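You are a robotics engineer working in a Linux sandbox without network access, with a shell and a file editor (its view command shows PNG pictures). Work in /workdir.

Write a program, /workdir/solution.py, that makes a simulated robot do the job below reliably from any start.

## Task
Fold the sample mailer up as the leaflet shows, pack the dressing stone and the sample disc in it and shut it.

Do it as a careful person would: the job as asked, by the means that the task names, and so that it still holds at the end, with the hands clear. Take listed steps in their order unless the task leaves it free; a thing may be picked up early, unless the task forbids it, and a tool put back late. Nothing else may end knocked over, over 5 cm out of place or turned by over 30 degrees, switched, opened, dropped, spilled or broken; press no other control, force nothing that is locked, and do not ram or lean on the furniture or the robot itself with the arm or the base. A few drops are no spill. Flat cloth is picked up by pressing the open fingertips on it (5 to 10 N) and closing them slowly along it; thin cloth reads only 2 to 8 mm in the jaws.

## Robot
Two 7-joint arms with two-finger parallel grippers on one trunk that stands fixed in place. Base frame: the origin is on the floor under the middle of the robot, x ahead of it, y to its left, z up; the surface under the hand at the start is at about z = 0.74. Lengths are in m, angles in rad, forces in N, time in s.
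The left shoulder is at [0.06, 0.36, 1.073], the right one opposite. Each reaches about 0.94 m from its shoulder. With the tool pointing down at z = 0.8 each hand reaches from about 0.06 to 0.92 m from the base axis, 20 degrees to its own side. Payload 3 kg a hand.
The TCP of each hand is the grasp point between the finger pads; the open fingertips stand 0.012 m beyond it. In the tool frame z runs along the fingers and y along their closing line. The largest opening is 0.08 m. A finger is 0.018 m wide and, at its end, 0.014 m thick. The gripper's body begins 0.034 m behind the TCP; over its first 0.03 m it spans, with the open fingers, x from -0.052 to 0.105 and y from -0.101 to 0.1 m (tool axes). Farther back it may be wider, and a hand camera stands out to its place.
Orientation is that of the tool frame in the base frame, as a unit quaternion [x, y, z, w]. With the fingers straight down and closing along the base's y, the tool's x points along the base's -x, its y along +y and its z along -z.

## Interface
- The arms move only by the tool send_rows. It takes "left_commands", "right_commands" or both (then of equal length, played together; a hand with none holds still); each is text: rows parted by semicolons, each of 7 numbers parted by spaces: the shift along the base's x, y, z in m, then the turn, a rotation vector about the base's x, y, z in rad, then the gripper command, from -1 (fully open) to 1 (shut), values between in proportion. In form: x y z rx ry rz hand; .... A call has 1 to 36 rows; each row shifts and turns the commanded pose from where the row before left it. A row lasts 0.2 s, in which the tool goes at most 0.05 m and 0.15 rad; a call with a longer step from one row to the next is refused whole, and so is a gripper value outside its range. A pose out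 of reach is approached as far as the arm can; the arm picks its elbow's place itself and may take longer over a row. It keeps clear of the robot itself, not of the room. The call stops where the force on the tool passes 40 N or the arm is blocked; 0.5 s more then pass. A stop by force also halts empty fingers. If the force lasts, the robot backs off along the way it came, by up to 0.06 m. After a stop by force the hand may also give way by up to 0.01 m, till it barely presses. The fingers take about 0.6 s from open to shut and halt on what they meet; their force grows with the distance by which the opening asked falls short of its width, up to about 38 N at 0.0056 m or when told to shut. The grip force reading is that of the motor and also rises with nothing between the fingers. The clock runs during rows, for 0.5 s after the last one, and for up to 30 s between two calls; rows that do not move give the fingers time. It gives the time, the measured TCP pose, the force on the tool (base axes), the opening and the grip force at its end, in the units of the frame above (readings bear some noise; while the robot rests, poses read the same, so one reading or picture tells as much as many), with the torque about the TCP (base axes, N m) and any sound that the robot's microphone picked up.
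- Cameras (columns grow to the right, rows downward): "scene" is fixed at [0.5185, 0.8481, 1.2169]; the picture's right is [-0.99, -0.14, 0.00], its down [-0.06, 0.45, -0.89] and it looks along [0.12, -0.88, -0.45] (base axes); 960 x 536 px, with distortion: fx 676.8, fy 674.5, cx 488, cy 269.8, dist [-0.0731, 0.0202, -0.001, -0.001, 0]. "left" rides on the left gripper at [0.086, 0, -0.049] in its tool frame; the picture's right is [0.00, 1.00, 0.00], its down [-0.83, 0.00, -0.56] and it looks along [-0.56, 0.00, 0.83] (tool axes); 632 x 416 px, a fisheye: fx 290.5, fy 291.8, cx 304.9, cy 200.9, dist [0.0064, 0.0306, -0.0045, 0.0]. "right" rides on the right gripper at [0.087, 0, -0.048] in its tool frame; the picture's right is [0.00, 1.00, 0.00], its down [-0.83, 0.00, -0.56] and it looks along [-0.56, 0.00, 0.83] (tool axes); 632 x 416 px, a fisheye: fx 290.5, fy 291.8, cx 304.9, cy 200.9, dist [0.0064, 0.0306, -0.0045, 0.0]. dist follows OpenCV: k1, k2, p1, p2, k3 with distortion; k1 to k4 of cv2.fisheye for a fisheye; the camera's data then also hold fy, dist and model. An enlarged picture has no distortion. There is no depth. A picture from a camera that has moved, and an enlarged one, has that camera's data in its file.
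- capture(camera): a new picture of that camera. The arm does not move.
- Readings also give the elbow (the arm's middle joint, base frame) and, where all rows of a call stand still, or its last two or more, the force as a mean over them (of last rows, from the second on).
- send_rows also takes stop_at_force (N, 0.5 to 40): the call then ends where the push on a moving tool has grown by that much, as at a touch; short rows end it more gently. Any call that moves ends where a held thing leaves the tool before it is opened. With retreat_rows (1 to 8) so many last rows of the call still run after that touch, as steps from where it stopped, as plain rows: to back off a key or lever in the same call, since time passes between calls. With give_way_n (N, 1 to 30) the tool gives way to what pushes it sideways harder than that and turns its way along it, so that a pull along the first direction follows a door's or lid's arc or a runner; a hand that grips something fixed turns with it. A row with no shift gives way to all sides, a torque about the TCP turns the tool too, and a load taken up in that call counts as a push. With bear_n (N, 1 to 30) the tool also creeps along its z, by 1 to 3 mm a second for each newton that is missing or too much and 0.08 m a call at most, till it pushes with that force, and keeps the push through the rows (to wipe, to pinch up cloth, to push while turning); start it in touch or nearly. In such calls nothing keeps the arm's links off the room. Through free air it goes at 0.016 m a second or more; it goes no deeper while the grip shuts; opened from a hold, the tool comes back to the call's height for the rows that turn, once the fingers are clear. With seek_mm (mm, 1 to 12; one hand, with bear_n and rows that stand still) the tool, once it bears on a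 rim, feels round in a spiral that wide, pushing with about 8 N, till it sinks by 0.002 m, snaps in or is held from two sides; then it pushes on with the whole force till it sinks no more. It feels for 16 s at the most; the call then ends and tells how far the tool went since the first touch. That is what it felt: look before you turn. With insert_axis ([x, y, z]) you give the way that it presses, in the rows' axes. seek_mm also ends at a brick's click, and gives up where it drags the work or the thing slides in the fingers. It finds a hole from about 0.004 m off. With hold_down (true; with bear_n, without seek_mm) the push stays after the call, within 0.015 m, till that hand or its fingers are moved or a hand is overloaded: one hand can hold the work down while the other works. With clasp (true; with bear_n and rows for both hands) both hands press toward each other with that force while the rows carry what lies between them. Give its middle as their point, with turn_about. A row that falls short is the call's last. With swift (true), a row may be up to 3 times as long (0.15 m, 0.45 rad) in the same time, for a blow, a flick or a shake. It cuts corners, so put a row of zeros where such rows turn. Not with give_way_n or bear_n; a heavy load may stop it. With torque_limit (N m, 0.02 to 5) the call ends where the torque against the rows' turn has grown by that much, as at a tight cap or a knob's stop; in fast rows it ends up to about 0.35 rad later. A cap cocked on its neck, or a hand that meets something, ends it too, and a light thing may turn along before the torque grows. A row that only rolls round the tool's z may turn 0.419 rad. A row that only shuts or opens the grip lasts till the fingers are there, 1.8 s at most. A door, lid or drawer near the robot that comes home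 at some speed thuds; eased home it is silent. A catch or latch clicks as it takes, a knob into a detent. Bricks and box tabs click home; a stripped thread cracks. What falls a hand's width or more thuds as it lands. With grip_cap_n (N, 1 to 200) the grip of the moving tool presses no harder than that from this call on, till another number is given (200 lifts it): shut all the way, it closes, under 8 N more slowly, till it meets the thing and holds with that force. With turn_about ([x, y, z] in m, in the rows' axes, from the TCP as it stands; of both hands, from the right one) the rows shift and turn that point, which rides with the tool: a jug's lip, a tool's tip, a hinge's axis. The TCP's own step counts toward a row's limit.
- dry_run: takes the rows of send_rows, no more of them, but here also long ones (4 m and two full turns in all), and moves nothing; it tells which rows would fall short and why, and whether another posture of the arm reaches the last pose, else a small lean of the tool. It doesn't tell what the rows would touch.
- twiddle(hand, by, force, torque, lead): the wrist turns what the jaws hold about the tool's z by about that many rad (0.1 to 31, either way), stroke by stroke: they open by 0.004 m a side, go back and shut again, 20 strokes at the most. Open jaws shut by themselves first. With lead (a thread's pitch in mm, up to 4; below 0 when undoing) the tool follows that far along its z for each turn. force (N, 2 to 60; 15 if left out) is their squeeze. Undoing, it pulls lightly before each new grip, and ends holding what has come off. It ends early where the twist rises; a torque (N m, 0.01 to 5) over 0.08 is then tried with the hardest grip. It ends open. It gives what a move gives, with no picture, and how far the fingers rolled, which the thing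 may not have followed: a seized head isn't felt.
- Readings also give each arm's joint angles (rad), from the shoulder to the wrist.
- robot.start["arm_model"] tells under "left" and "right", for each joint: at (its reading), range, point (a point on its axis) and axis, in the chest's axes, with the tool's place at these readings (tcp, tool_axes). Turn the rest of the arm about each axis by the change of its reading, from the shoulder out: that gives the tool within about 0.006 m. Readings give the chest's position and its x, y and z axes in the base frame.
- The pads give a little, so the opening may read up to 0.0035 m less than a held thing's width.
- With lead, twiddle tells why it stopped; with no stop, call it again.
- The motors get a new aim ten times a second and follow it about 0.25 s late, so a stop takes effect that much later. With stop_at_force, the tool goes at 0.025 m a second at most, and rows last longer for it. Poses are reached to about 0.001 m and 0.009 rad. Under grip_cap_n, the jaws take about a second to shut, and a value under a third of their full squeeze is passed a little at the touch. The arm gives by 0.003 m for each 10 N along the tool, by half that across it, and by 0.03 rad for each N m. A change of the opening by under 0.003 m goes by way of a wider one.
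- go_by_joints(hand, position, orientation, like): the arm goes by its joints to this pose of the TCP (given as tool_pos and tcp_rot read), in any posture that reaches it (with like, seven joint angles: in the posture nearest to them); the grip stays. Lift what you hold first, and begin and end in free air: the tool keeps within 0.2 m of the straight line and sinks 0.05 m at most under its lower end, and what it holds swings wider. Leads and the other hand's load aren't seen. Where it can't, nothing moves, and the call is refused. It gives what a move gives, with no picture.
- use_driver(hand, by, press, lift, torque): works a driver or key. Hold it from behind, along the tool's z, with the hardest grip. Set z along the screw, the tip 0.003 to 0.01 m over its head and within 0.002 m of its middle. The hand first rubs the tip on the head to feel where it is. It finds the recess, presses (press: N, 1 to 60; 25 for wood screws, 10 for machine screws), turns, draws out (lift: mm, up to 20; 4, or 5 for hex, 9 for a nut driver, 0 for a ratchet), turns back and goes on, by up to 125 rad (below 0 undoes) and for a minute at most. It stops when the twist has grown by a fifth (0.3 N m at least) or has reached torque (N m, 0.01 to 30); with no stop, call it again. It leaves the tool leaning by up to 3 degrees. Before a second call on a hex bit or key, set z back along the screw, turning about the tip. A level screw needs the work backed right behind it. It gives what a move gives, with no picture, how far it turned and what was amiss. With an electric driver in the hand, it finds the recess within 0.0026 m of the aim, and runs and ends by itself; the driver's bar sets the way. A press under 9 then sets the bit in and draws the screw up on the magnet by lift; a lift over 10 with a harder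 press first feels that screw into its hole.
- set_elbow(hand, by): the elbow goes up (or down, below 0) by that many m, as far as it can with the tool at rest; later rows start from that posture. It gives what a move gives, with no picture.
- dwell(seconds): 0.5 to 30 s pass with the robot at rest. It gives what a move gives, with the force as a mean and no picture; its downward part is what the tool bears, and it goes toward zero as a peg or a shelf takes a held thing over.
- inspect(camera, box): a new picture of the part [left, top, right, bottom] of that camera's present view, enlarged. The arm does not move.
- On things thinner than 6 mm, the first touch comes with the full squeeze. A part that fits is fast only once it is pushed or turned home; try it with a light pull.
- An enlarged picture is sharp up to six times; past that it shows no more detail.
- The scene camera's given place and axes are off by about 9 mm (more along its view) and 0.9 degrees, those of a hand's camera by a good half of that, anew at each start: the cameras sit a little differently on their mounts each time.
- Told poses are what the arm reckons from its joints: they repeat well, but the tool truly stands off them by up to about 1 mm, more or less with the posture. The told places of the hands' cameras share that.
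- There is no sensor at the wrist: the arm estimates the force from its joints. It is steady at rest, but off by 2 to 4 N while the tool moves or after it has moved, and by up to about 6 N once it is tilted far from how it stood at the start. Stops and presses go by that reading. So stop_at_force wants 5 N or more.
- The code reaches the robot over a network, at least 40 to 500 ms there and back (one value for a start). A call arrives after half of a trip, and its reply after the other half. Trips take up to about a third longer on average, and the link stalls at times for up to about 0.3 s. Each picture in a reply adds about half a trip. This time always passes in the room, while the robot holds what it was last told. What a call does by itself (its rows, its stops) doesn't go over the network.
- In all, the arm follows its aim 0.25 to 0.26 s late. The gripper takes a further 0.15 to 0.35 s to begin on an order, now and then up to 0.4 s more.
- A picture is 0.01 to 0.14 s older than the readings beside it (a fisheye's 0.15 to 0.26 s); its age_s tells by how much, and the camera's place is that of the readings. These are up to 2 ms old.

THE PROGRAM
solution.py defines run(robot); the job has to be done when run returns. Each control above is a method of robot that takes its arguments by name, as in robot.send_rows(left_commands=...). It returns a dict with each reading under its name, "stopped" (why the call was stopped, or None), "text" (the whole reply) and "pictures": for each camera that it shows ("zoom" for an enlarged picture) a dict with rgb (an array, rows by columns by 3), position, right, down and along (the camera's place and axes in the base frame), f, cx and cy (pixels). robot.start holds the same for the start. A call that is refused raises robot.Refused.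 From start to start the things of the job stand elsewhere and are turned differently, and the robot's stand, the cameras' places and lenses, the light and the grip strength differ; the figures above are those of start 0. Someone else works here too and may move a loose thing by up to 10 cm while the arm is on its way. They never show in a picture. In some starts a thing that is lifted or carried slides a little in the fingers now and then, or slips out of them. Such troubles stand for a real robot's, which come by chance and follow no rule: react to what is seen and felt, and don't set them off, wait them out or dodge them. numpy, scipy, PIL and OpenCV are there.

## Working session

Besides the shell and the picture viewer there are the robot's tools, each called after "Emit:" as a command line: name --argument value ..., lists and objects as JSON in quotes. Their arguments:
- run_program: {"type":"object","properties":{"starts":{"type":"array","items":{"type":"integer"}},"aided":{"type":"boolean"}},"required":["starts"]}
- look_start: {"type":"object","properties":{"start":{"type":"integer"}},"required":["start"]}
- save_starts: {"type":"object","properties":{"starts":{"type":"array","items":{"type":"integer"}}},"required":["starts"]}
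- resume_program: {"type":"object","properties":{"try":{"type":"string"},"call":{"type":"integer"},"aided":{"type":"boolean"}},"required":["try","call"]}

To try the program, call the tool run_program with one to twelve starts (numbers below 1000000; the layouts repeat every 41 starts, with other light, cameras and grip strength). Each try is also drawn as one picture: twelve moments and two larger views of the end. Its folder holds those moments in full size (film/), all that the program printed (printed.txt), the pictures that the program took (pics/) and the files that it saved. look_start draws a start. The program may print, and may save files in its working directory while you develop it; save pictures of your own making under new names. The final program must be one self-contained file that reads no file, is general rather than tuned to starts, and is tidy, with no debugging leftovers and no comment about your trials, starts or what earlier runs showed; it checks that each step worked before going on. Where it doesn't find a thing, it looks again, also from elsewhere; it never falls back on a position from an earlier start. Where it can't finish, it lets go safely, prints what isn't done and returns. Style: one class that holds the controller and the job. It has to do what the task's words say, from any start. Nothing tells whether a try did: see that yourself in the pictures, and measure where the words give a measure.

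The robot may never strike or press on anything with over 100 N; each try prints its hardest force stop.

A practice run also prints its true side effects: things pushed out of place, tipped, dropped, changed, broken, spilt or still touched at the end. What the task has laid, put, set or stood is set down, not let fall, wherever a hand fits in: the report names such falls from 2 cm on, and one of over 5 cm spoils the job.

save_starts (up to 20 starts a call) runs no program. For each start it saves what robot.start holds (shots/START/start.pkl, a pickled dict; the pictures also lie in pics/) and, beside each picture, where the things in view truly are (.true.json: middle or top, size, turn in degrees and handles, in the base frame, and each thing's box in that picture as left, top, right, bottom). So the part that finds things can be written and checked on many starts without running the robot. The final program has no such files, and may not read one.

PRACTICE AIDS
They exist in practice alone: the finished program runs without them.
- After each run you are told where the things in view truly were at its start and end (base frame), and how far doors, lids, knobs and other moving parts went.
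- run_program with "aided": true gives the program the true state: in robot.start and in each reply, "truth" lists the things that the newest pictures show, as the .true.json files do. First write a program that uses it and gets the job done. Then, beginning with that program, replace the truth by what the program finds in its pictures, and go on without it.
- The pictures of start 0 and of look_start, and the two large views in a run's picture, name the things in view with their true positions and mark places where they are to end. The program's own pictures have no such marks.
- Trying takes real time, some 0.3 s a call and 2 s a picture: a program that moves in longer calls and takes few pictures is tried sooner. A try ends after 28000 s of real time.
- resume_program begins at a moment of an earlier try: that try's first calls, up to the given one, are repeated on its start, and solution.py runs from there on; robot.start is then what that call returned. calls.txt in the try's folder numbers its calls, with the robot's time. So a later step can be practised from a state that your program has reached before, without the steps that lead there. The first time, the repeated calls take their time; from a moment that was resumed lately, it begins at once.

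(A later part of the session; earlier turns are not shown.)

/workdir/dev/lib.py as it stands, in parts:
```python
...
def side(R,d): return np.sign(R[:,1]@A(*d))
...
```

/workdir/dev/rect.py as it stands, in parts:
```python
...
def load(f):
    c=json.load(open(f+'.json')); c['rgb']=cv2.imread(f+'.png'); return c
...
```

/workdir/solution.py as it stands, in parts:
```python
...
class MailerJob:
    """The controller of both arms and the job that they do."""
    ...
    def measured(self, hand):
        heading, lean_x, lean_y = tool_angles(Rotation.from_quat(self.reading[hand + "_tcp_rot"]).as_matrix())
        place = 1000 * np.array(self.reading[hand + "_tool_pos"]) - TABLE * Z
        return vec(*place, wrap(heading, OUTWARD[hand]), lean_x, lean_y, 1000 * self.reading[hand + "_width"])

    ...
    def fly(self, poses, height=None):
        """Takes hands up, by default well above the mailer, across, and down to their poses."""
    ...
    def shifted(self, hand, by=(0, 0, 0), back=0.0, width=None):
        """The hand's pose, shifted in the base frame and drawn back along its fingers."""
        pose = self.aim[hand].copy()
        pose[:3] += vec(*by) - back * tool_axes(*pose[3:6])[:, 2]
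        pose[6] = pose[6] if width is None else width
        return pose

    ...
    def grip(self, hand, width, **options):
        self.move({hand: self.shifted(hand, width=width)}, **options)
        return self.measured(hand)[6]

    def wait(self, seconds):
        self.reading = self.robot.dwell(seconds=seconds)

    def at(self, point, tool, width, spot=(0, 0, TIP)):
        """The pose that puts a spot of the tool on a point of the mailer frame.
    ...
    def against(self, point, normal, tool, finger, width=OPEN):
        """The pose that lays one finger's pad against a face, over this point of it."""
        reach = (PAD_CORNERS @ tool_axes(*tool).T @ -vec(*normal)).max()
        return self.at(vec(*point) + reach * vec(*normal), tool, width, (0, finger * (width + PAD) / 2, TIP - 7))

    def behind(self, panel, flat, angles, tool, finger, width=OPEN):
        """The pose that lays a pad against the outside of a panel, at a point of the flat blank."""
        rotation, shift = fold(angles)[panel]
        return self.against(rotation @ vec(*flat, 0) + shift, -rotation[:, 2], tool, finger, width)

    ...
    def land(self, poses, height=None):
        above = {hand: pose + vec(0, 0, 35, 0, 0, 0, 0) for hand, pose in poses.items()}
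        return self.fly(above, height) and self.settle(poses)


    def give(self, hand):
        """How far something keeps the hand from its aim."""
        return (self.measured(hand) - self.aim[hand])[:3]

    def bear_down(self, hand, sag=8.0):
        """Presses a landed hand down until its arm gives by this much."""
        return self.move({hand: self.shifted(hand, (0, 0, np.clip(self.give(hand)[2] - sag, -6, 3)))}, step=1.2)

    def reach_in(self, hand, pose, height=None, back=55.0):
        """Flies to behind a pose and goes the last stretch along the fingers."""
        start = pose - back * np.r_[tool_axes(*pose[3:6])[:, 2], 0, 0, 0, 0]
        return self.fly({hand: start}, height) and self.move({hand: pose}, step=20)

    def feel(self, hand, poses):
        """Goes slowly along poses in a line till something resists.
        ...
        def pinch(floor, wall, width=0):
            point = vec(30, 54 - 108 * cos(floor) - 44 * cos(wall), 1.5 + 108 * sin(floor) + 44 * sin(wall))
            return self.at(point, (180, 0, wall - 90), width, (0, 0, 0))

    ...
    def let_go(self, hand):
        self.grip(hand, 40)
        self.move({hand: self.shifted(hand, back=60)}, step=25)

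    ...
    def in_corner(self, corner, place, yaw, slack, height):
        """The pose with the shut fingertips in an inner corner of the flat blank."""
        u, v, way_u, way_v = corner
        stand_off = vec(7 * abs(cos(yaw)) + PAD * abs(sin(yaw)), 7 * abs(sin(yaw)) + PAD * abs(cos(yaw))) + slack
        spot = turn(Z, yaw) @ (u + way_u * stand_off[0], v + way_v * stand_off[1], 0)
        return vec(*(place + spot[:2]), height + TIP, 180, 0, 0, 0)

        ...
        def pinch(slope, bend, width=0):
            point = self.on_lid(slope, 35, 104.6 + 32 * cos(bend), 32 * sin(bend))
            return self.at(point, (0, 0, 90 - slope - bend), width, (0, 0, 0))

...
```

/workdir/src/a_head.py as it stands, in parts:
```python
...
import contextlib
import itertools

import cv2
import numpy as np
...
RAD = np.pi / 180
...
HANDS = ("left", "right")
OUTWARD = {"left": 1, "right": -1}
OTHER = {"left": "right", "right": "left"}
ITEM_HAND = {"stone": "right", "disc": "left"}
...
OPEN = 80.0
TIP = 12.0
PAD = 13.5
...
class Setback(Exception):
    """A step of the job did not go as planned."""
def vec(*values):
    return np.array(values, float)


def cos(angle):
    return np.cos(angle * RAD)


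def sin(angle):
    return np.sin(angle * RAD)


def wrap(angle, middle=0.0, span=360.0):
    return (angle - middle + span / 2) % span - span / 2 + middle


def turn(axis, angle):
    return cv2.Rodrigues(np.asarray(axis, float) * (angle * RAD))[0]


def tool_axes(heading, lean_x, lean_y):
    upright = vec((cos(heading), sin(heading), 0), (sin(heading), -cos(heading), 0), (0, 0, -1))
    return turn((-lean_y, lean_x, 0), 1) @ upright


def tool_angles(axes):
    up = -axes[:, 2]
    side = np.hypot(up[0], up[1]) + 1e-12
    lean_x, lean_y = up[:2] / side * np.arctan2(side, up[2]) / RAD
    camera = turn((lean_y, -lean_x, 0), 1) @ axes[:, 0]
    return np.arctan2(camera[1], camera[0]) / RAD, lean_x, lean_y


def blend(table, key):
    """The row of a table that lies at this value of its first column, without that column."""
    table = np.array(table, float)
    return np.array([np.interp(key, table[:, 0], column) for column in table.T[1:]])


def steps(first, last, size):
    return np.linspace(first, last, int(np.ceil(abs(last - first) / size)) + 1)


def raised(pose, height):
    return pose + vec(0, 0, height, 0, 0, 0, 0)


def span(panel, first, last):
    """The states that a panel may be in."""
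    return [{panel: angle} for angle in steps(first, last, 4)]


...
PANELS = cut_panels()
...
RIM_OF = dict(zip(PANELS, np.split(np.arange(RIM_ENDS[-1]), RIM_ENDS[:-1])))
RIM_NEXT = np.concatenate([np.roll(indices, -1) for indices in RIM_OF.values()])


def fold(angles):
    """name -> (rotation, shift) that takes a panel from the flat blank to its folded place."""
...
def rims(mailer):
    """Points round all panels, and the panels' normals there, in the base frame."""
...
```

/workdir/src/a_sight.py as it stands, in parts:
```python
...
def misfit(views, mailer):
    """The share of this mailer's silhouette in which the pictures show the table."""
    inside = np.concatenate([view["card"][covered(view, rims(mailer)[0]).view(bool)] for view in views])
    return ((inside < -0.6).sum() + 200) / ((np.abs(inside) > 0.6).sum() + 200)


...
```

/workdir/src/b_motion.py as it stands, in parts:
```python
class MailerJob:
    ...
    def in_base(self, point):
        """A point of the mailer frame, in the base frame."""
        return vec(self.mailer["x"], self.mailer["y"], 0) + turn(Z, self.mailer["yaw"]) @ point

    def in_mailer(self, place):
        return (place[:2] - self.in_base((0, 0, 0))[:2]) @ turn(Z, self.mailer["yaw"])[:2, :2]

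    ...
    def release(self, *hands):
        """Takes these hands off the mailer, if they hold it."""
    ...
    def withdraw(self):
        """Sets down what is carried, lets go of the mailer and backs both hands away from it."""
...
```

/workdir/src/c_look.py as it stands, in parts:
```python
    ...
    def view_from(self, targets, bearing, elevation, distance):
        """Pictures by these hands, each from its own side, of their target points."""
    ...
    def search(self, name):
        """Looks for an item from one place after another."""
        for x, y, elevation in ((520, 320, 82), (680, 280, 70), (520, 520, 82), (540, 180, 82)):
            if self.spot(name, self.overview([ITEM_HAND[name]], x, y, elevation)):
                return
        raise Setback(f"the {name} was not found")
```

```bash
cd /workdir && cat > src/d_fold.py <<'E'
    # ------------------------------------------------------------------ holding and shifting the mailer

    def press_on(self, hand, place, pose, sag=8.0, height=None):
        """Holds the mailer down with the shut fingertips."""
        if self.holds.get(hand) != place:
            self.release(hand)
            self.land({hand: pose}, height)
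            self.holds[hand] = place
        self.bear_down(hand, sag)

    def press_flap(self, hand, height=None):
        self.press_on(hand, "flap", self.against((168, 0, -1.5), Z, (0, 25, 0), 0), height=height)

    def pinch_front(self, hand):
        """Takes the end of the front wall between the fingers, with the hand leaning out over the side."""
        self.side = OUTWARD[hand]
        out = 25 * cos(self.mailer["front"])
        self.fly({hand: self.at((-62, -54 - out, 88), (180, -42, 0), 50, (0, 0, 0))})
        self.move({hand: self.at((-57, -54 - out, 53), (180, -42, 0), 50, (0, 0, 0))}, step=7)
        self.pinch(hand)
        self.holds[hand] = "front"
        x, y, _ = self.in_base((0, -out, 0))
        self.mailer.update(x=x, y=y, front=90)

    def hold_for(self, worker):
        """Frees a hand for work on its side of the box, while the other holds the box down by the front wall."""
        holder = OTHER[worker]
        self.side = OUTWARD[holder]
        if self.holds.get(holder) != "front":
            self.pinch_front(holder)
            self.bear_down(holder)
            self.release(worker)
        self.bear_down(holder)

    def drag(self, hand, place, yaw):
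        """Slides the mailer by its front wall to a new place and heading."""
        self.release(*HANDS)
        self.rest(OTHER[hand])
        self.pinch_front(hand)
        start, origin, path = self.aim[hand], self.in_base((0, 0, 0)), []
        swing, shift = wrap(yaw - self.mailer["yaw"]), vec(*place, 0) - origin
        for part in steps(0, 1, 1 / max(abs(swing) / 5, np.linalg.norm(shift) / 15, 1)):
            tcp = origin + part * shift + turn(Z, part * swing) @ (start[:3] - origin)
            lean = turn(Z, part * swing) @ (*start[4:6], 0)
            path.append(vec(*(tcp + 3 * Z), start[3] + part * swing, *lean[:2], 0))
        self.move({hand: path + [raised(path[-1], -3)]})
        self.mailer.update(x=place[0], y=place[1], yaw=yaw)
        self.release(hand)

    def rest(self, *hands):
        self.fly({hand: vec(450, 330 * OUTWARD[hand], 300, 135 * OUTWARD[hand], 0, 0, OPEN) for hand in hands})

    def plan_slide(self):
        """The stages of the flat blank on its way to the bench, and the inner corner that each hand pushes in."""
        plans, origin = [], self.in_base((0, 0, 0))[:2]
        for goal, s, far, order in itertools.product((0, 180), (1, -1), ((139.3, 55), (79.5, 216)), (1, -1)):
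            swing, shift = wrap(goal - self.mailer["yaw"]), self.bench["flat"] - origin
            parts = steps(0, 1, 8 / (8 + np.linalg.norm(shift) + 3.5 * abs(swing)))
            way = [(*(origin + part * shift), self.mailer["yaw"] + part * swing) for part in parts]
            corners = dict(zip(HANDS[::order], ((s * 139.3, -55, s, -1), (-s * far[0], far[1], -s, 1))))
            tips = {hand: np.array([in_corner(corners[hand], stage, 0, 0)[:2] for stage in way]) for hand in HANDS}
            stretch = max(np.linalg.norm(tips[hand] - (60, 360 * OUTWARD[hand]), axis=1).max() for hand in HANDS)
            apart = (tips["left"] - tips["right"])[:, 1].min()
            room = min(self.room_at(tip) for hand in HANDS for tip in tips[hand])
            plans.append((min(790 - stretch, (apart - 120) / 2, 2 * room - 40, 50) - abs(swing) / 10, way, corners))
        return max(plans, key=lambda plan: plan[0])[1:]

    def room_at(self, place):
        return self.room[tuple(np.clip(np.int32((place[:2] - MAP[0, 0, :2]) / CELL), 0, np.int32(self.room.shape) - 1))]

    def lay_across(self):
        """Slides the flat blank between two fingertips till its lid points to the left or right."""
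        def tips(stages, slack, heights):
            return {hand: [in_corner(corners[hand], stage, slack, heights[hand]) for stage in stages] for hand in HANDS}

        way, corners = self.plan_slide()
        self.fly({hand: in_corner(corners[hand], way[0], 6, 60) for hand in HANDS})
        views = self.pictures(HANDS)
        if misfit(views, self.mailer) > 0.05:
            raise Setback("the blank is no longer where it was seen")
        self.land({hand: in_corner(corners[hand], way[0], 6, -1.5) for hand in HANDS}, 40)
        skim = {hand: max(self.measured(hand)[2] - TIP, -0.5) + 1.3 for hand in HANDS}
        self.move(tips(way[:1] * 2, 6, skim), step=3)
        self.move(tips(way[:1] + way, 1.5, skim))
        self.move(tips(way[-1:], 6, skim))
        self.mailer.update(zip(("x", "y", "yaw"), way[-1]))

    def lies_across(self):
        return np.abs(self.in_mailer(self.bench["flat"])).max() < 14 and abs(wrap(self.mailer["yaw"], 0, 180)) < 7

    # ------------------------------------------------------------------ the front and back walls

    def facing(self, wall):
        """The hand on this wall's side of a blank that lies across, and the other hand."""
        self.side = -1 if cos(self.mailer["yaw"]) > 0 else 1
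        return HANDS[::self.side if wall == "front" else -self.side]

    def tip_floor(self, worker, holder, hold):
        """Swings the floor up by the front wall's edge, against the back wall that is held down."""
        def tip(out, z):
            return self.at((30, 54 - out, z), (180, 0, 1), OPEN, (0, OPEN / 2 + PAD, TIP))

        length, start = 168.4, self.mailer["back"]
        if start < 3:
            self.land({worker: tip(length + 7, -1.5)})
            table = self.give(worker)[2] - 1.5
            self.move({worker: tip(length + 7, table + 0.9)}, step=1.2)
            for out in steps(length + 2.5, length - 9.5, 1.5):
                self.move({worker: tip(out, table + 0.9)}, step=2)
                push = self.give(worker) @ (tip(1, 0) - tip(0, 0))[:3]
                if push > 0.6:
                    break
            start, radius = 0, out - 1.7 * (3.2 - push)
            self.move({worker: [tip(out + 1.7 * push + 0.8, table + z) for z in (0.9, -1)] + [tip(radius, table - 1)]},
                      step=1.2)
        else:
            start, radius, table = start - 2, length - 5, 0
            self.reach_in(worker, tip(length + 10, radius * sin(start)))
        arc = [a for a in (0.5, 1, 2, 3.5, 5, 7.5, 10, *steps(12, 20, 2.5), *steps(22, 82, 3)) if a > start]
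        self.move({worker: [tip(radius * cos(a), table + radius * sin(a)) for a in arc],
                   holder: [hold(max(0.7 * (a - 38), 3)) for a in arc]})
        self.wait(4)
        self.move({worker: [tip(*np.interp(a, (35, 50), (length + 15, radius)) * vec(cos(a), sin(a)))
                            for a in steps(80, 35, 5)]})
        self.mailer["back"] = 39

    def crease_walls(self):
        """Tips the floor up so that the front wall stands free, then takes that wall and turns it upright."""
        def hold(lean):
            return self.at((30, 79, sunk), (90, 0, lean), 0, (8, 0, TIP))

        def astride(floor, wall, width=0):
            point = vec(30, 54 - 108 * cos(floor) - 44 * cos(wall), 1.5 + 108 * sin(floor) + 44 * sin(wall))
            return self.at(point, (180, 0, wall - 90), width, (0, 0, 0))

        worker, holder = self.facing("front")
        sunk = 1.5
        self.release(*HANDS)
        self.rest(worker)
        self.press_on(holder, "back", hold(3), 7.5)
        sunk += (self.aim[holder] - hold(3))[2]
        if self.mailer["back"] < 32:
            self.tip_floor(worker, holder, hold)
        else:
            self.move({holder: [hold(lean) for lean in steps(3, 31, 2)]})
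        self.mailer["floor"] = self.mailer["back"]
        self.look(TIPPED)
        floor, wall = self.mailer["floor"], self.mailer["floor"] + self.mailer["front"]
        if floor < 31:
            raise Setback("the floor did not stay up")
        self.reach_in(worker, astride(floor, wall, OPEN), back=45)
        self.pinch(worker)
        self.release(holder)
        self.fly({holder: self.against((168, 60, 190), Z, (0, 25, 0), 0)}, 190)
        self.move({worker: [astride(floor * (1 - part), wall + (90 - wall) * part) for part in steps(0, 1, 0.05)]})
        self.mailer["floor"] = 0
        self.press_flap(holder, 60)
        self.let_go(worker)

    def raise_front(self):
        """Presses the front wall well past upright, so that it stays up."""
        def push(angle):
            radius, lean = blend([(90, 51, 1.5), (150, 50, -4)], angle)
            return self.at((45, -53 - radius * cos(angle) - 1.5 * sin(angle), 2.5 + radius * sin(angle)),
                           (180, 0, lean), OPEN, (0, OPEN / 2 + PAD, TIP))

        worker, holder = self.facing("front")
        self.press_flap(holder)
        self.reach_in(worker, push(30) + np.r_[turn(Z, self.mailer["yaw"]) @ (0, -16, 0), 0, 0, 0, 0], back=40)
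        self.move({worker: [push(a) for a in (*steps(30, 125, 8), *steps(129, 154, 2.5))]})
        self.wait(10)
        self.move({worker: [push(a) for a in steps(145, 72, 8)]})
        self.release(holder)

    def raise_back(self):
        """Swings the lid up and presses the back wall well past upright, so that it stays up."""
        def push(angle):
            radius, lean = blend([(30, 203, 60), (88, 195, 48), (122, 62, 35), (150, 57, 20)], angle)
            point = (45, 54 + radius * cos(angle) + 1.5 * sin(angle), 1.5 + radius * sin(angle) - 1.5 * cos(angle))
            return self.at(point, (90, 0, lean), 0, (-8.5, 0, TIP))

        worker, holder = self.facing("back")
        start = min(self.mailer["back"], 85) - 8
        self.press_flap(holder)
        self.reach_in(worker, push(start), back=45)
        self.move({worker: [push(a) for a in (*steps(start, 88, 5), *steps(91, 122, 3), *steps(126, 152.5, 2))]})
        self.wait(12)
        self.move({worker: [push(a) for a in steps(145, 72, 4)]})
        self.move({worker: self.shifted(worker, back=60)}, step=20)
        self.mailer["back"] = 87
        self.release(holder)

    # ------------------------------------------------------------------ the ears and the sides

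    def fold_ear(self, hand, wall):
        """Sweeps an ear inward, far past square, so that it stays about square."""
        sweep = {"back": [(-35, 50, 38, 358, 40, -3), (-10, 43, 36, 345, 40, -2), (15, 41, 30, 330, 40, -2),
                          (40, 41, 30, 315, 35, -2), (65, 40, 30, 300, 35, -5), (95, 39, 30, 285, 33, -10),
                          (125, 38, 30, 275, 33, -8), (160, 37, 30, 270, 33, -8)],
                 "front": [(-35, 42, 30, 265, 40, -8), (-15, 39, 30, 265, 40, -8), (160, 37, 30, 272, 35, 12)]}[wall]

        def push(angle):
            out, up, *tool = blend(sweep, angle)
            ear = f"right {wall} ear"
            angles = {"front": 90, "back": np.interp(angle, (-35, 0, 90, 160), (78, 84, 83, 66)), ear: angle}
            return self.behind(ear, (90 + out, (54 + up) * (1 if wall == "back" else -1)), angles, tool)

        if wall == "back":
            over = raised(push(-35), 28)
            self.fly({hand: over - np.r_[turn(Z, self.mailer["yaw"]) @ (0, 60, 0), 0, 0, 0, 0]})
            self.move({hand: [over, push(-35)]}, step=10)
        else:
            self.reach_in(hand, push(-30), 110)
        self.move({hand: [push(a) for a in (*steps(-25, 90, 10), *steps(100, 140, 8), *steps(144, 158, 4))]})
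        self.wait(5)
        self.move({hand: [push(a) for a in steps(150, 72, 12)]})
        self.move({hand: self.shifted(hand, (0, 0, 20), back=45)}, step=25)
        self.mailer[f"{hand} {wall} ear"] = 93

    def fold_ears(self, hand):
        self.hold_for(hand)
        for wall in ("back", "front"):
            if self.mailer[f"{hand} {wall} ear"] < 60:
                self.fold_ear(hand, wall)

    def stand_back(self, hand):
        """Pushes a wing of the lid forward, which brings the back wall upright."""
        def pose(*point):
            return self.at(point, (0, 48, 0), 0)

        self.hold_for(hand)
        self.fly({hand: pose(175, 90, 130)})
        self.move({hand: [pose(165, 170, 88), pose(115, 170, 88)]})
        self.move({hand: [pose(115, 100, 98), pose(115, 66, 114), pose(115, 100, 114)]}, step=9)
        self.move({hand: pose(175, 100, 130)})

    def raise_side(self, hand, tip):
        """Lifts the box to get a finger against the end of a side flap, and swings the flap upright."""
        holder = OTHER[hand]
        held, pivot = raised(self.aim[holder], self.give(holder)[2] - 1.5), self.in_base((0, -54, 0))
        lifts = []
        for height in (0, 1.5, 3, 5, 8, 11, 14, 17, 19):
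            swing = turn(turn(Z, self.mailer["yaw"]) @ X, min(height / 3, 6))
            place = pivot + swing @ (held[:3] - pivot) + height * Z
            lifts.append(vec(*place, *tool_angles(swing @ tool_axes(*held[3:6])), 0))
        self.reach_in(hand, tip(145, 4), back=25)
        self.move({holder: lifts})
        self.move({hand: tip(134, 3)})
        edge = self.feel(hand, [tip(out, 3) for out in (126, 123, 120, 117)])
        self.move({hand: tip(123 + edge, 3), holder: lifts[::-1]})
        self.bear_down(holder)
        path = []
        for angle in (*steps(7, 30, 3), *steps(35, 68, 6), *steps(72, 89, 4)):
            radius, lean = blend([(6, 123.7 + edge, 0), (14, 124 + edge, 5), (30, 125 + edge, 20),
                                  (68, 125 + edge, 20), (89, 109, 20)], angle)
            path.append(tip(radius * cos(angle), 2 + radius * sin(angle), lean, 12))
        self.move({hand: path})

    def roll_side(self, hand):
        """Raises a side flap, curls it over the ears, and squeezes it till its tabs click home."""
        width = 58

        def tip(out, z, lean=0.0, depth=0.0):
            return self.at((93.3 + out, -28, z), (270, lean, 0), width, (0, width / 2 + PAD, TIP - depth))

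        def astride(z, lean, opening, out=0.0):
            return self.at((90 + out, -28, z), (270, lean, 0), opening)

        if self.mailer["back"] < 81:
            self.stand_back(hand)
        self.hold_for(hand)
        self.heard = ""
        outer, curl = self.mailer[hand + " outer"], self.mailer[hand + " top"] + self.mailer[hand + " inner"]
        if curl > 60:
            self.reach_in(hand, astride(62 * sin(outer) - 10, 30, OPEN, 62 * cos(outer) - 10))
        else:
            if outer < 10:
                self.raise_side(hand, tip)
            else:
                self.reach_in(hand, tip(140, 112 * sin(outer) - 10, 20))
                self.move({hand: [tip(109 * cos(a), 109 * sin(a), 20, 12) for a in steps(outer, 89, 4)]}, step=10)
            self.move({hand: [tip(*np.interp(a, (90, 165), (36, 47)) * vec(cos(a), sin(a)) + (0, 62.5), 18)
                              for a in (*steps(88, 125, 6), *steps(132, 165, 8))]})
        self.move({hand: [astride(52, 10, width), astride(38, 0, width), astride(20, 0, width)]}, step=4)
        self.grip(hand, 0)
        self.grip(hand, 12.6)
        for height in (16, 14, 12):
            self.move({hand: astride(height, 0, 12.6)}, step=1.2)
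        self.grip(hand, 26)
        self.move({hand: self.shifted(hand, back=60)}, step=25)

    def latched(self, hand):
        return self.mailer[hand + " outer"] > 80 and self.mailer[hand + " inner"] > 80

E
cat > src/e_items.py <<'E'
    # ------------------------------------------------------------------ the stone and the disc

    def over_item(self, name, place, heading):
        """The pose that grips an item lying at this place, with the camera about on this side."""
        heading = wrap(place[2], heading, 180) if name == "stone" else heading
        return vec(*place[:2], TIP + 5, heading, 0, 0, 60 if name == "stone" else OPEN)

    def pick(self, name, heading):
        """Looks at an item from just above it, grips it and lifts it off the table."""
        hand = ITEM_HAND[name]
        for _ in range(4):
            expected = self.over_item(name, self.items[name], heading)
            self.fly({hand: raised(expected, 50)})
            if not self.spot(name, self.pictures([hand]), expected):
                self.search(name)
                continue
            grasp = self.over_item(name, self.items[name], expected[3])
            if np.abs(grasp - expected)[:4].max() < 10:
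                break
        else:
            raise Setback(f"the {name} was not where it had been seen")
        self.move({hand: [raised(grasp, height) for height in (35, 22, 16, 11, 7, 3, 0)]})
        if self.grip(hand, 0) < 12:
            raise Setback(f"the fingers missed the {name}")
        self.carried = name
        self.move({hand: raised(self.aim[hand], 15)}, step=8)

    def drop_off(self):
        hand = ITEM_HAND[self.carried]
        self.carried = None
        self.grip(hand, self.measured(hand)[6] + 5.5)
        self.move({hand: raised(self.aim[hand], 70)}, step=15)

    def set_down(self, place):
        """Takes the carried item to a place on the table."""
        hand = ITEM_HAND[self.carried]
        if self.measured(hand)[6] < 12:
            self.carried = None
            raise Setback("the item slipped out of the fingers")
        self.move({hand: np.r_[place[:2], self.aim[hand][2:]]}, step=25)
        self.move({hand: np.r_[place[:2], TIP + 6, self.aim[hand][3:]]}, step=6)
        self.items[self.carried][:2] = place[:2]
        self.drop_off()

    def parking(self, name, spare=0.0):
        """The place nearest to an item that is clear of the work."""
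        stages = [{**self.mailer, "x": x, "y": y, "yaw": yaw} for x, y, yaw in self.plan_slide()[0][::4]]
        swept = np.vstack([rims(stage)[0][::3, :2] for stage in stages])
        outward = MAP[..., 1] * OUTWARD[ITEM_HAND[name]]
        places = MAP[(self.room > 50 + spare) & (outward > 435 + spare) & (outward < 640 - spare)
                     & (MAP[..., 0] < 700 - spare)][:, :2]
        for place in places[np.argsort(np.linalg.norm(places - self.items[name][:2], axis=1))]:
            if np.linalg.norm(swept - place, axis=1).min() > 80 + spare:
                return place
        raise Setback(f"there is no room for the {name} beside the work")

    def parked(self, name):
        return name in self.items and np.linalg.norm(self.parking(name) - self.items[name][:2]) < 2 * CELL

    def park(self):
        """Puts the items aside, out of the way of the folding."""
        for name, hand in ITEM_HAND.items():
            if name not in self.items:
                self.search(name)
            if not self.parked(name):
                self.rest(OTHER[hand])
                self.pick(name, 135 * OUTWARD[hand])
                self.set_down(self.parking(name, 20))

    def pack(self, name):
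        """Lays an item in the box, clear of where the wings and the tuck flap go."""
        hand = ITEM_HAND[name]
        gap = np.linalg.norm(rims(self.mailer)[0][:, :2] - self.items[name][:2], axis=1).min()
        if gap < 115:
            self.drag(OTHER[hand], self.in_base((OUTWARD[hand] * (135 - gap), 0, 0))[:2], -90)
            self.look()
        if name == "stone":
            self.hold_for(hand)
            goal = self.at((24, 2, 20.5), (40, 0, 0), 0)
        else:
            self.release(*HANDS)
            self.look()
            self.rest(OTHER[hand])
            self.side = 1
            goal = self.at((-27, 20, 21.5), (270, 0, 0), 0)
        self.pick(name, goal[3])
        beside = np.r_[goal[0], goal[1] + 185 * OUTWARD[hand], self.aim[hand][2], goal[3:]]
        self.move({hand: [beside, np.r_[beside[:2], goal[2] + 60, goal[3:]], raised(goal, 60)]}, step=30)
        self.move({hand: goal}, step=7)
        self.drop_off()

    def packed(self, name):
        """Looks for the item in the box, and then on the table."""
        middle = self.in_base((0, 0, 20))
        if not self.spot(name, self.view_from({ITEM_HAND[name]: middle}, 100, 72, 260), middle, base=3):
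            self.search(name)
        return (np.abs(self.in_mailer(self.items[name])) < (80, 50)).all()

E
cat > src/f_shut.py <<'E'
    # ------------------------------------------------------------------ the lid

    def lid_slope(self):
        """0 with the lid laid back level, 90 with it upright, 180 with it shut."""
        return self.mailer["back"] + self.mailer["lid"]

    def on_lid(self, slope, u, along, above=0.0):
        """The point that far along the lid from its hinge and above its inner side, with the lid at this slope."""
        hinge = vec(u, 54 + 61 * cos(self.mailer["back"]), 1.5 + 61 * sin(self.mailer["back"]))
        return hinge + turn(X, slope) @ (0, along, above)

    def open_lid(self):
        """Takes the lid by its tuck flap and lays it back, which creases the flap too."""
        def astride(slope, bend, width=0):
            point = self.on_lid(slope, 35, 104.6 + 32 * cos(bend), 32 * sin(bend))
            return self.at(point, (0, 0, 90 - slope - bend), width, (0, 0, 0))

        self.hold_for("right")
        slope, bend = self.lid_slope(), self.mailer["tuck"]
        self.reach_in("right", astride(slope, bend, 64), back=50)
        self.pinch("right")
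        self.mailer["back"] = 83
        self.move({"right": [astride(slope, a) for a in steps(bend, max(bend, 25), 4)]
                   + [astride(a, np.interp(a, (-22, slope), (112, max(bend, 25)))) for a in steps(slope, -22, 5)]})
        self.wait(6)
        self.move({"right": [astride(a, np.interp(a, (-22, 14), (112, 68))) for a in steps(-22, 14, 7)]})
        self.let_go("right")
        self.mailer.update(back=85, lid=-64, tuck=64)

    def fold_wing(self, hand):
        """Bends a wing of the laid-back lid up, then presses it far past square, so that it stays about square."""
        def astride(angle, width=0):
            tool = tool_angles(turn(X, slope) @ tool_axes(270, 90 - angle, 0))
            return self.at(self.on_lid(slope, 82 + 36 * cos(angle), 66, 36 * sin(angle)), tool, width, (0, 0, 0))

        def push(angle):
            angles = {"back": 83, "lid": np.interp(angle, (95, 145), (slope, -34)) - 83, "right wing": angle}
            return self.behind("right wing", (122, 188), angles, (270, np.interp(angle, (50, 100), (42, 25)), 0))

        self.hold_for(hand)
        slope, start = self.lid_slope(), max(self.mailer[hand + " wing"], 26)
        self.reach_in(hand, astride(start, 66), 150, 45)
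        self.pinch(hand)
        self.move({hand: [astride(a) for a in (*steps(start, 105, 7), *steps(98, 60, 7))]})
        self.grip(hand, OPEN)
        self.move({hand: [push(a) for a in (*steps(55, 100, 9), *steps(105, 147 if start < 70 else 156, 4))]}, step=12)
        self.wait(5)
        self.move({hand: [push(a) for a in steps(140, 72, 8)]})
        self.move({hand: self.shifted(hand, (0, 0, 20), back=45)}, step=25)

    def press_rim(self):
        self.side = 1
        self.press_on("left", "rim", self.at((-92.5, -25, 62.5), (180, -50, 0), 0, (8.5, 0, TIP)), 7)

    def raise_lid(self):
        """Swings the lid over the box till its wings are inside."""
        def push(slope, u=None):
            depth, lean = blend([(45, 73, 58), (90, 66, 55)], slope)
            return self.against(self.on_lid(slope, (u or depth) + 5, 84, -1.5), turn(X, slope) @ -Z, (0, lean, 0), 1, 0)

        self.release(*HANDS)
        self.look()
        self.press_rim()
        start = self.lid_slope() - 8
        self.fly({"right": push(start, 110)})
        self.move({"right": push(start)}, step=12)
        self.move({"right": [push(a) for a in steps(start, 156, 5)]})
        self.wait(4)
        self.move({"right": [push(a) for a in steps(150, 102, 7)] + [push(102, 130)]}, step=20)
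        self.mailer.update(back=90, lid=18)

    def tuck_in(self):
        """Straddles the ridge between lid and tuck flap, steers the flap into the box and presses the lid shut."""
        width = 52

        def astride(slope, bend, down):
            front = self.on_lid(slope, 0, 104.6 + down * cos(bend) + 1.5 * sin(bend), down * sin(bend) - 1.5 * cos(bend))
            roll = slope - 180 + np.arcsin((down * sin(bend) - 1.5 * cos(bend) + 1.5) / width) / RAD
            return self.at(front, (0, 0, -roll), width, (0, width / 2, TIP))

        def follow(stages):
            self.move({"right": [astride(*stage) for first, last in zip(stages, stages[1:])
                                 for stage in np.linspace(first, last, 7)[1:]]})

        self.press_rim()
        slope, bend = self.lid_slope(), self.mailer["tuck"]
        bending = [(slope - 5, bend, 41), (max(slope, 120), bend, 41), (max(slope, 130), 88, 42),
                   (max(slope, 139), 108, 42), (149, 110, 40), (156, 108, 30), (158, 106, 26)]
        shutting = [bending[-1], (165, 98, 14), (173, 92, 4), (180, 90, -1.5), (181.7, 90, -1.5)]
        if slope < 155:
            self.reach_in("right", astride(*bending[0]), back=40)
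            follow(bending)
        else:
            shutting = [(slope - 3, 90, -1.5), (slope / 2 + 90, 90, -1.5), *shutting[-2:]]
            self.reach_in("right", astride(*shutting[0]), back=30)
        self.release("left")
        follow(shutting)
        self.wait(12)
        self.move({"right": raised(self.aim["right"], 15)}, step=3)
        self.mailer.update(lid=90, tuck=90)

E
cat > src/g_run.py <<'E'
    # ------------------------------------------------------------------ the whole job

    def plan(self):
        """The steps: what each is for, what does it, the states it may leave, and the test that it worked."""
        def past(angle, *panels):
            return lambda: all(self.mailer[panel] > angle for panel in panels)

        yield "survey the table", self.survey, None, lambda: self.room is not None
        yield "put the items aside", self.park, [], lambda: all(map(self.parked, ITEM_HAND))
        yield "lay the blank across", self.lay_across, [], self.lies_across
        yield "crease the walls", self.crease_walls, [TIPPED, span("front", 0, 68)], past(25, "front")
        yield "raise the front wall", self.raise_front, [span("front", 20, 100)], past(76, "front")
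        yield "raise the back wall", self.raise_back, [span("back", 20, 100)], past(78, "back")
        yield ("turn the mailer to face the robot",
               lambda: self.drag(self.facing("back")[0], self.bench["box"], -90), [],
               lambda: abs(wrap(self.mailer["yaw"] + 90)) < 8 and abs(self.in_mailer(self.bench["box"])).max() < 25)
        for hand in ("right", "left"):
            ears = [hand + " back ear", hand + " front ear"]
            yield f"fold the {hand} ears in", partial(self.fold_ears, hand), [span("back", 50, 94)], past(60, *ears)
        yield "stand the back wall up", partial(self.stand_back, "left"), [span("back", 50, 98)], past(81, "back")
        for hand in ("left", "right"):
            curls = [(a, 0, 0) for a in range(0, 60, 5)] + [(a, 36, 66) for a in range(30, 75, 5)] + [(90, 81, 98)]
            states = [dict(zip((hand + " outer", hand + " top", hand + " inner"), curl)) for curl in curls]
            yield f"roll the {hand} side over", partial(self.roll_side, hand), [states], partial(self.latched, hand)
        lid = [{"lid": a, "tuck": b} for a in range(-80, 65, 8) for b in (0, 30, 52, 64)]
        yield "lay the lid back", self.open_lid, [lid], lambda: self.lid_slope() < 35 and self.mailer["tuck"] > 45
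        for name in ITEM_HAND:
            yield f"pack the {name}", partial(self.pack, name), [], partial(self.packed, name)
        for hand in HANDS:
            wing = hand + " wing"
            yield f"fold the {wing} in", partial(self.fold_wing, hand), [span(wing, 0, 108)], past(84, wing)
        yield "raise the lid", self.raise_lid, [span("lid", -80, 60)], lambda: self.lid_slope() > 95
        shut = [{"lid": a, "tuck": 90 + (90 - a) / 3} for a in range(66, 93, 3)]
        yield "shut the lid", self.tuck_in, [lid + shut], lambda: self.lid_slope() > 176

    def attempt(self, action):
        """Runs an action. After a setback it takes the hands away and returns None."""
        try:
            return bool(action())
        except Setback as setback:
            print("Setback:", setback)
            self.withdraw()
            return None

    def carry_out(self, action, choices, worked):
        """Does a step, and does it again while the pictures show that it has not worked."""
        def check():
            if choices is not None:
                self.look(*choices)
            return worked()

        for _ in range(5):
            self.attempt(action)
            done = self.attempt(check)
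            if done is None:
                done = self.attempt(check)
            if done is not False:
                return bool(done)
        return False

    def run(self):
        plan = list(self.plan())
        while plan and self.carry_out(*plan[0][1:]):
            plan.pop(0)
        self.attempt(lambda: self.release(*HANDS))
        self.attempt(lambda: self.rest(*HANDS))
        print("Not done: " + "; ".join(step[0] for step in plan) if plan else "The mailer is folded, packed and shut.")


E
python3 - <<'E'
s=open('/workdir/src/a_head.py').read()
s=s.replace("import itertools\n","import itertools\nfrom functools import partial\n")
s=s.replace('''RIM_NEXT = np.concatenate([np.roll(indices, -1) for indices in RIM_OF.values()])
''','''RIM_NEXT = np.concatenate([np.roll(indices, -1) for indices in RIM_OF.values()])
TIPPED = [{"floor": angle * tipped, "back": angle} for angle in range(0, 60, 3) for tipped in (0, 1)]
''')
s+='''def in_corner(corner, stage, slack, height):
    """The pose with the shut fingertips in an inner corner of the flat blank, when that lies at (x, y, yaw)."""
    (u, v, way_u, way_v), (x, y, yaw) = corner, stage
    stand_off = vec(7 * abs(cos(yaw)) + PAD * abs(sin(yaw)), 7 * abs(sin(yaw)) + PAD * abs(cos(yaw))) + slack
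    spot = turn(Z, yaw) @ (u + way_u * stand_off[0], v + way_v * stand_off[1], height + TIP)
    return vec(*(spot + (x, y, 0)), 180, 0, 0, 0)


'''
open('/workdir/src/a_head.py','w').write(s)
E
cp dev/hook.py dev/hook_v1.py; cat > dev/hook.py <<'E'
import pickle,builtins,sys,time,traceback
np.set_printoptions(precision=1,suppress=True,linewidth=200)
def log(*a):
    with open('log.txt','a') as f: builtins.print(*a,file=f)
def print(*a): log('PRINT',*[str(x)[:200] for x in a])
NAMES={'front wall':'front','back wall':'back','lid':'lid','tuck flap':'tuck'}
for w_ in HANDS:
    for a_,b_ in(('front ear',)*2,('back ear',)*2,('outer wall','outer'),('wall top','top'),('inner wall','inner'),('lid wing','wing')): NAMES[w_+' '+a_]=w_+' '+b_
def short(n): return n if ' ' not in n else n[0].upper()+''.join(w[0] for w in n.split()[1:])
TRUTH=False
class Spy:
    def __init__(s,r): s.r=r; s.start=r.start; s.Refused=r.Refused; s.T={}; s.q={}; s.n=0; s.fresh={}; s.job=None; s.told={}; s.take(r.start)
    def take(s,r):
        if r.get('truth'):
            s.fresh={t['name'].replace('sample mailer ','').replace('sample ','').replace('dressing ',''):t for t in r['truth']}; s.T.update(s.fresh)
            for n,t in s.fresh.items():
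                if n in NAMES: s.q[NAMES[n]]=t['now']
    def truth(s):
        if 'mailer' not in s.T: return None
        q=dict(s.q,floor=s.T['mailer']['tilt'] if s.T['mailer']['tilt']>4 else 0); T=fold(q); a=[];b=[]
        known=lambda p: p=='floor' or p in q and known(PANELS[p][0])
        for n,t in s.fresh.items():
            if n in NAMES and known(PANELS[NAMES[n]][0]): R,d=T[NAMES[n]]; a.append(R@PANELS[NAMES[n]][1]+d); b.append(t['pivot'])
        if len(a)<3: return None
        a=np.array(a)[:,:2]@(1,1j); b=1000*np.array(b)[:,:2]@(1,1j)
        for _ in range(6):
            r=((b-b.mean())*np.conj(a-a.mean())).sum(); r/=abs(r); o=b.mean()-r*a.mean(); e=abs(b-o-r*a)
            if e.max()<2 or len(a)<4: break
            a,b=a[e<e.max()],b[e<e.max()]
        return dict(q,x=o.real,y=o.imag,yaw=np.angle(r)/RAD)
    def diff(s,m):
        t=s.truth()
        return f" d={(turn(Z,-m['yaw'])@(t['x']-m['x'],t['y']-m['y'],0))[:2]} {wrap(t['yaw']-m['yaw']):.1f}" if t else ''
    def __getattr__(s,name):
        def call(**kw):
            r=getattr(s.r,name)(**kw); s.n+=1; s.take(r); return r
        return call
def where():
    f=sys._getframe(2); o=[]
    while f and f.f_code.co_name not in('attempt','run'):
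        if f.f_code.co_name[0]!='<' and f.f_code.co_name not in o[-1:]: o.append(f.f_code.co_name)
        f=f.f_back
    return '.'.join(o[::-1])
class Dev(MailerJob):
    views=(); k=0
    def move(s,paths,step=45.):
        try: MailerJob.move(s,paths,step)
        finally:
            R=s.robot; w=where(); o=f"#{R.n} {w} t={s.reading['t']:.0f}"
            for n,a in R.q.items():
                if abs(a-R.told.get(n,0))>1.5: o+=f" {short(n)}={a:.0f}"; R.told[n]=a
            if not w.endswith('fly'):
                o+=R.diff(s.mailer)+(f" tilt{R.T['mailer']['tilt']}" if R.T.get('mailer',{}).get('tilt') else '')
                for h in HANDS:
                    F=turn(Z,-s.mailer['yaw'])@s.reading[h+'_ft_force']
                    if np.linalg.norm(F)>6.5: o+=f" |{h[0]} e={turn(Z,-s.mailer['yaw'])@s.give(h)} F={np.round(F).astype(int)}"
                    if abs(s.measured(h)[6]-s.aim[h][6])>1: o+=f" {h[0]}w={s.measured(h)[6]:.1f}"
            for h in HANDS:
                if s.reading[h+'_elbow'][2]<0.95: o+=f" LOWELBOW {h} {s.reading[h+'_elbow']}"
                e=np.abs(s.measured(h)-s.aim[h])[:6].max()
                if e>4 and h not in s.holds and np.linalg.norm(s.reading[h+'_ft_force'])<7: o+=f" OFF {h} {s.aim[h]} {(s.measured(h)-s.aim[h])[:6]} {s.reading[h+'_joint angles']}"
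            ex=[l[:200] for l in s.reading['text'].split('\n') if not l.startswith(('left_','right_','chest','t:','left joints','right joints','stops so'))]
            log(o,*(['TEXT',ex] if ex else []))
    def pictures(s,hands):
        v=MailerJob.pictures(s,hands); s.views=[*s.views,*v]; return v
    def dump(s,tag,**d):
        s.k+=1
        V=[{**{k:x for k,x in v.items() if k not in('card','tint','rgb','light')},'png':cv2.imencode('.png',v['rgb'])[1]} for v in s.views]; s.views=()
        pickle.dump(dict(d,views=V,truth=s.robot.truth(),T=dict(s.robot.T),tag=tag),open(f'L{s.k:02d}_{tag}.pkl','wb'))
    def report(s,tag):
        t=s.robot.truth(); m=s.mailer
        log(f"LOOK{s.k} {tag} #{s.robot.n} {vec(m['x'],m['y'],m['yaw'])}"+s.robot.diff(m),*[f"{short(n)}={m[n]:.0f}"+(f"/{t[n]:.0f}" if t and n in t else '') for n in PANELS if abs(m[n]-s.before[n])>3 or t and abs(m[n]-t.get(n,m[n]))>(3 if 'ear' not in n else 20)])
        if TRUTH and t: s.mailer={**m,**t}
    def survey(s):
        s.before=dict(s.mailer)
        try: return MailerJob.survey(s)
        finally: s.dump('survey'); s.report('survey'); log(s.mounts,s.bench,s.items,{n:(s.robot.T[n]['centre'],s.robot.T[n]['yaw']) for n in ITEM_HAND if n in s.robot.T})
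    def look(s,*choices):
        if s.views: s.dump('other',before=dict(s.mailer))
        s.before=dict(s.mailer)
        try: MailerJob.look(s,*choices)
        except Setback as e:
            if not TRUTH or 'not found' not in str(e): raise
            log('LOOKFAIL')
        finally:
            fit=misfit(s.views[-2:],s.mailer) if s.views else -1
            s.dump(s.tag,before=s.before,choices=choices,after=dict(s.mailer)); s.report(s.tag+' %.3f'%fit)
    def spot(s,name,views,around=None,reach=80,base=0.):
        ok=MailerJob.spot(s,name,views,around,reach,base); t=s.robot.T.get(name)
        log('SPOT',name,ok,s.items.get(name),t and (t['centre'],t['yaw']))
        if len(views)==1: s.dump('spot',name=name,around=around,base=base)
        return ok
    first=0; last=99
    def plan(s):
        for i,p in enumerate(MailerJob.plan(s)):
            def act(p=p,i=i):
                s.tag='%02d'%i+''.join(w for w in p[0].split() if w!='the')[:14]; log('STEP',s.tag,'#%d'%s.robot.n)
                pickle.dump({k:v for k,v in s.__dict__.items() if k not in('robot','reading','views','first','last')}|{'q':s.robot.q},open(f'S{s.robot.n+s.base}_{i}.pkl','wb'))
                s.tries=getattr(s,'tries',[])+[i]
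                if s.tries.count(i)>s.limit: raise SystemError('dev limit')
                return p[1]()
            if s.first<=i<=s.last: yield (p[0],act,*p[2:])
    base=0; limit=9
    def restore(s,hexed,first,base):
        d=pickle.loads(bytes.fromhex(hexed)); s.robot.q={**d.pop('q'),**s.robot.q}; d.pop('tries',0); s.__dict__.update(d); s.first=first; s.base=base; s.k=0
E
cat > mk.sh <<'E'
#!/bin/bash
# usage: mk.sh [runs/X/Scall_step.pkl] <<< "python body using j"   (dev build)
cd /workdir; (cat src/*.py dev/hook.py; echo "def run(robot):"; echo "    global TRUTH"; echo "    j=Dev(Spy(robot))"
[ -n "$1" ] && python3 -c "
import sys,re,pickle,numpy as np
f='$1'; c,i=re.findall(r'S(\d+)_(\d+)',f)[0]; d=pickle.load(open(f,'rb'))
if int(i)>2: d['room']=np.ones((2,2))
print('    j.restore(%r,%s,%s)'%(pickle.dumps(d).hex(),i,c))"
echo "    try:"; sed 's/^/        /'; echo "    except Exception: log('CRASH',traceback.format_exc()[-900:])") > solution.py; python3 -m py_compile solution.py
E
cat > final.sh <<'E'
#!/bin/bash
cd /workdir; (cat src/*.py; echo "def run(robot):"; echo "    MailerJob(robot).run()") > solution.py; python3 -m py_compile solution.py; wc -l solution.py
E
chmod +x mk.sh final.sh; ./final.sh
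```

```text
1161 solution.py
```

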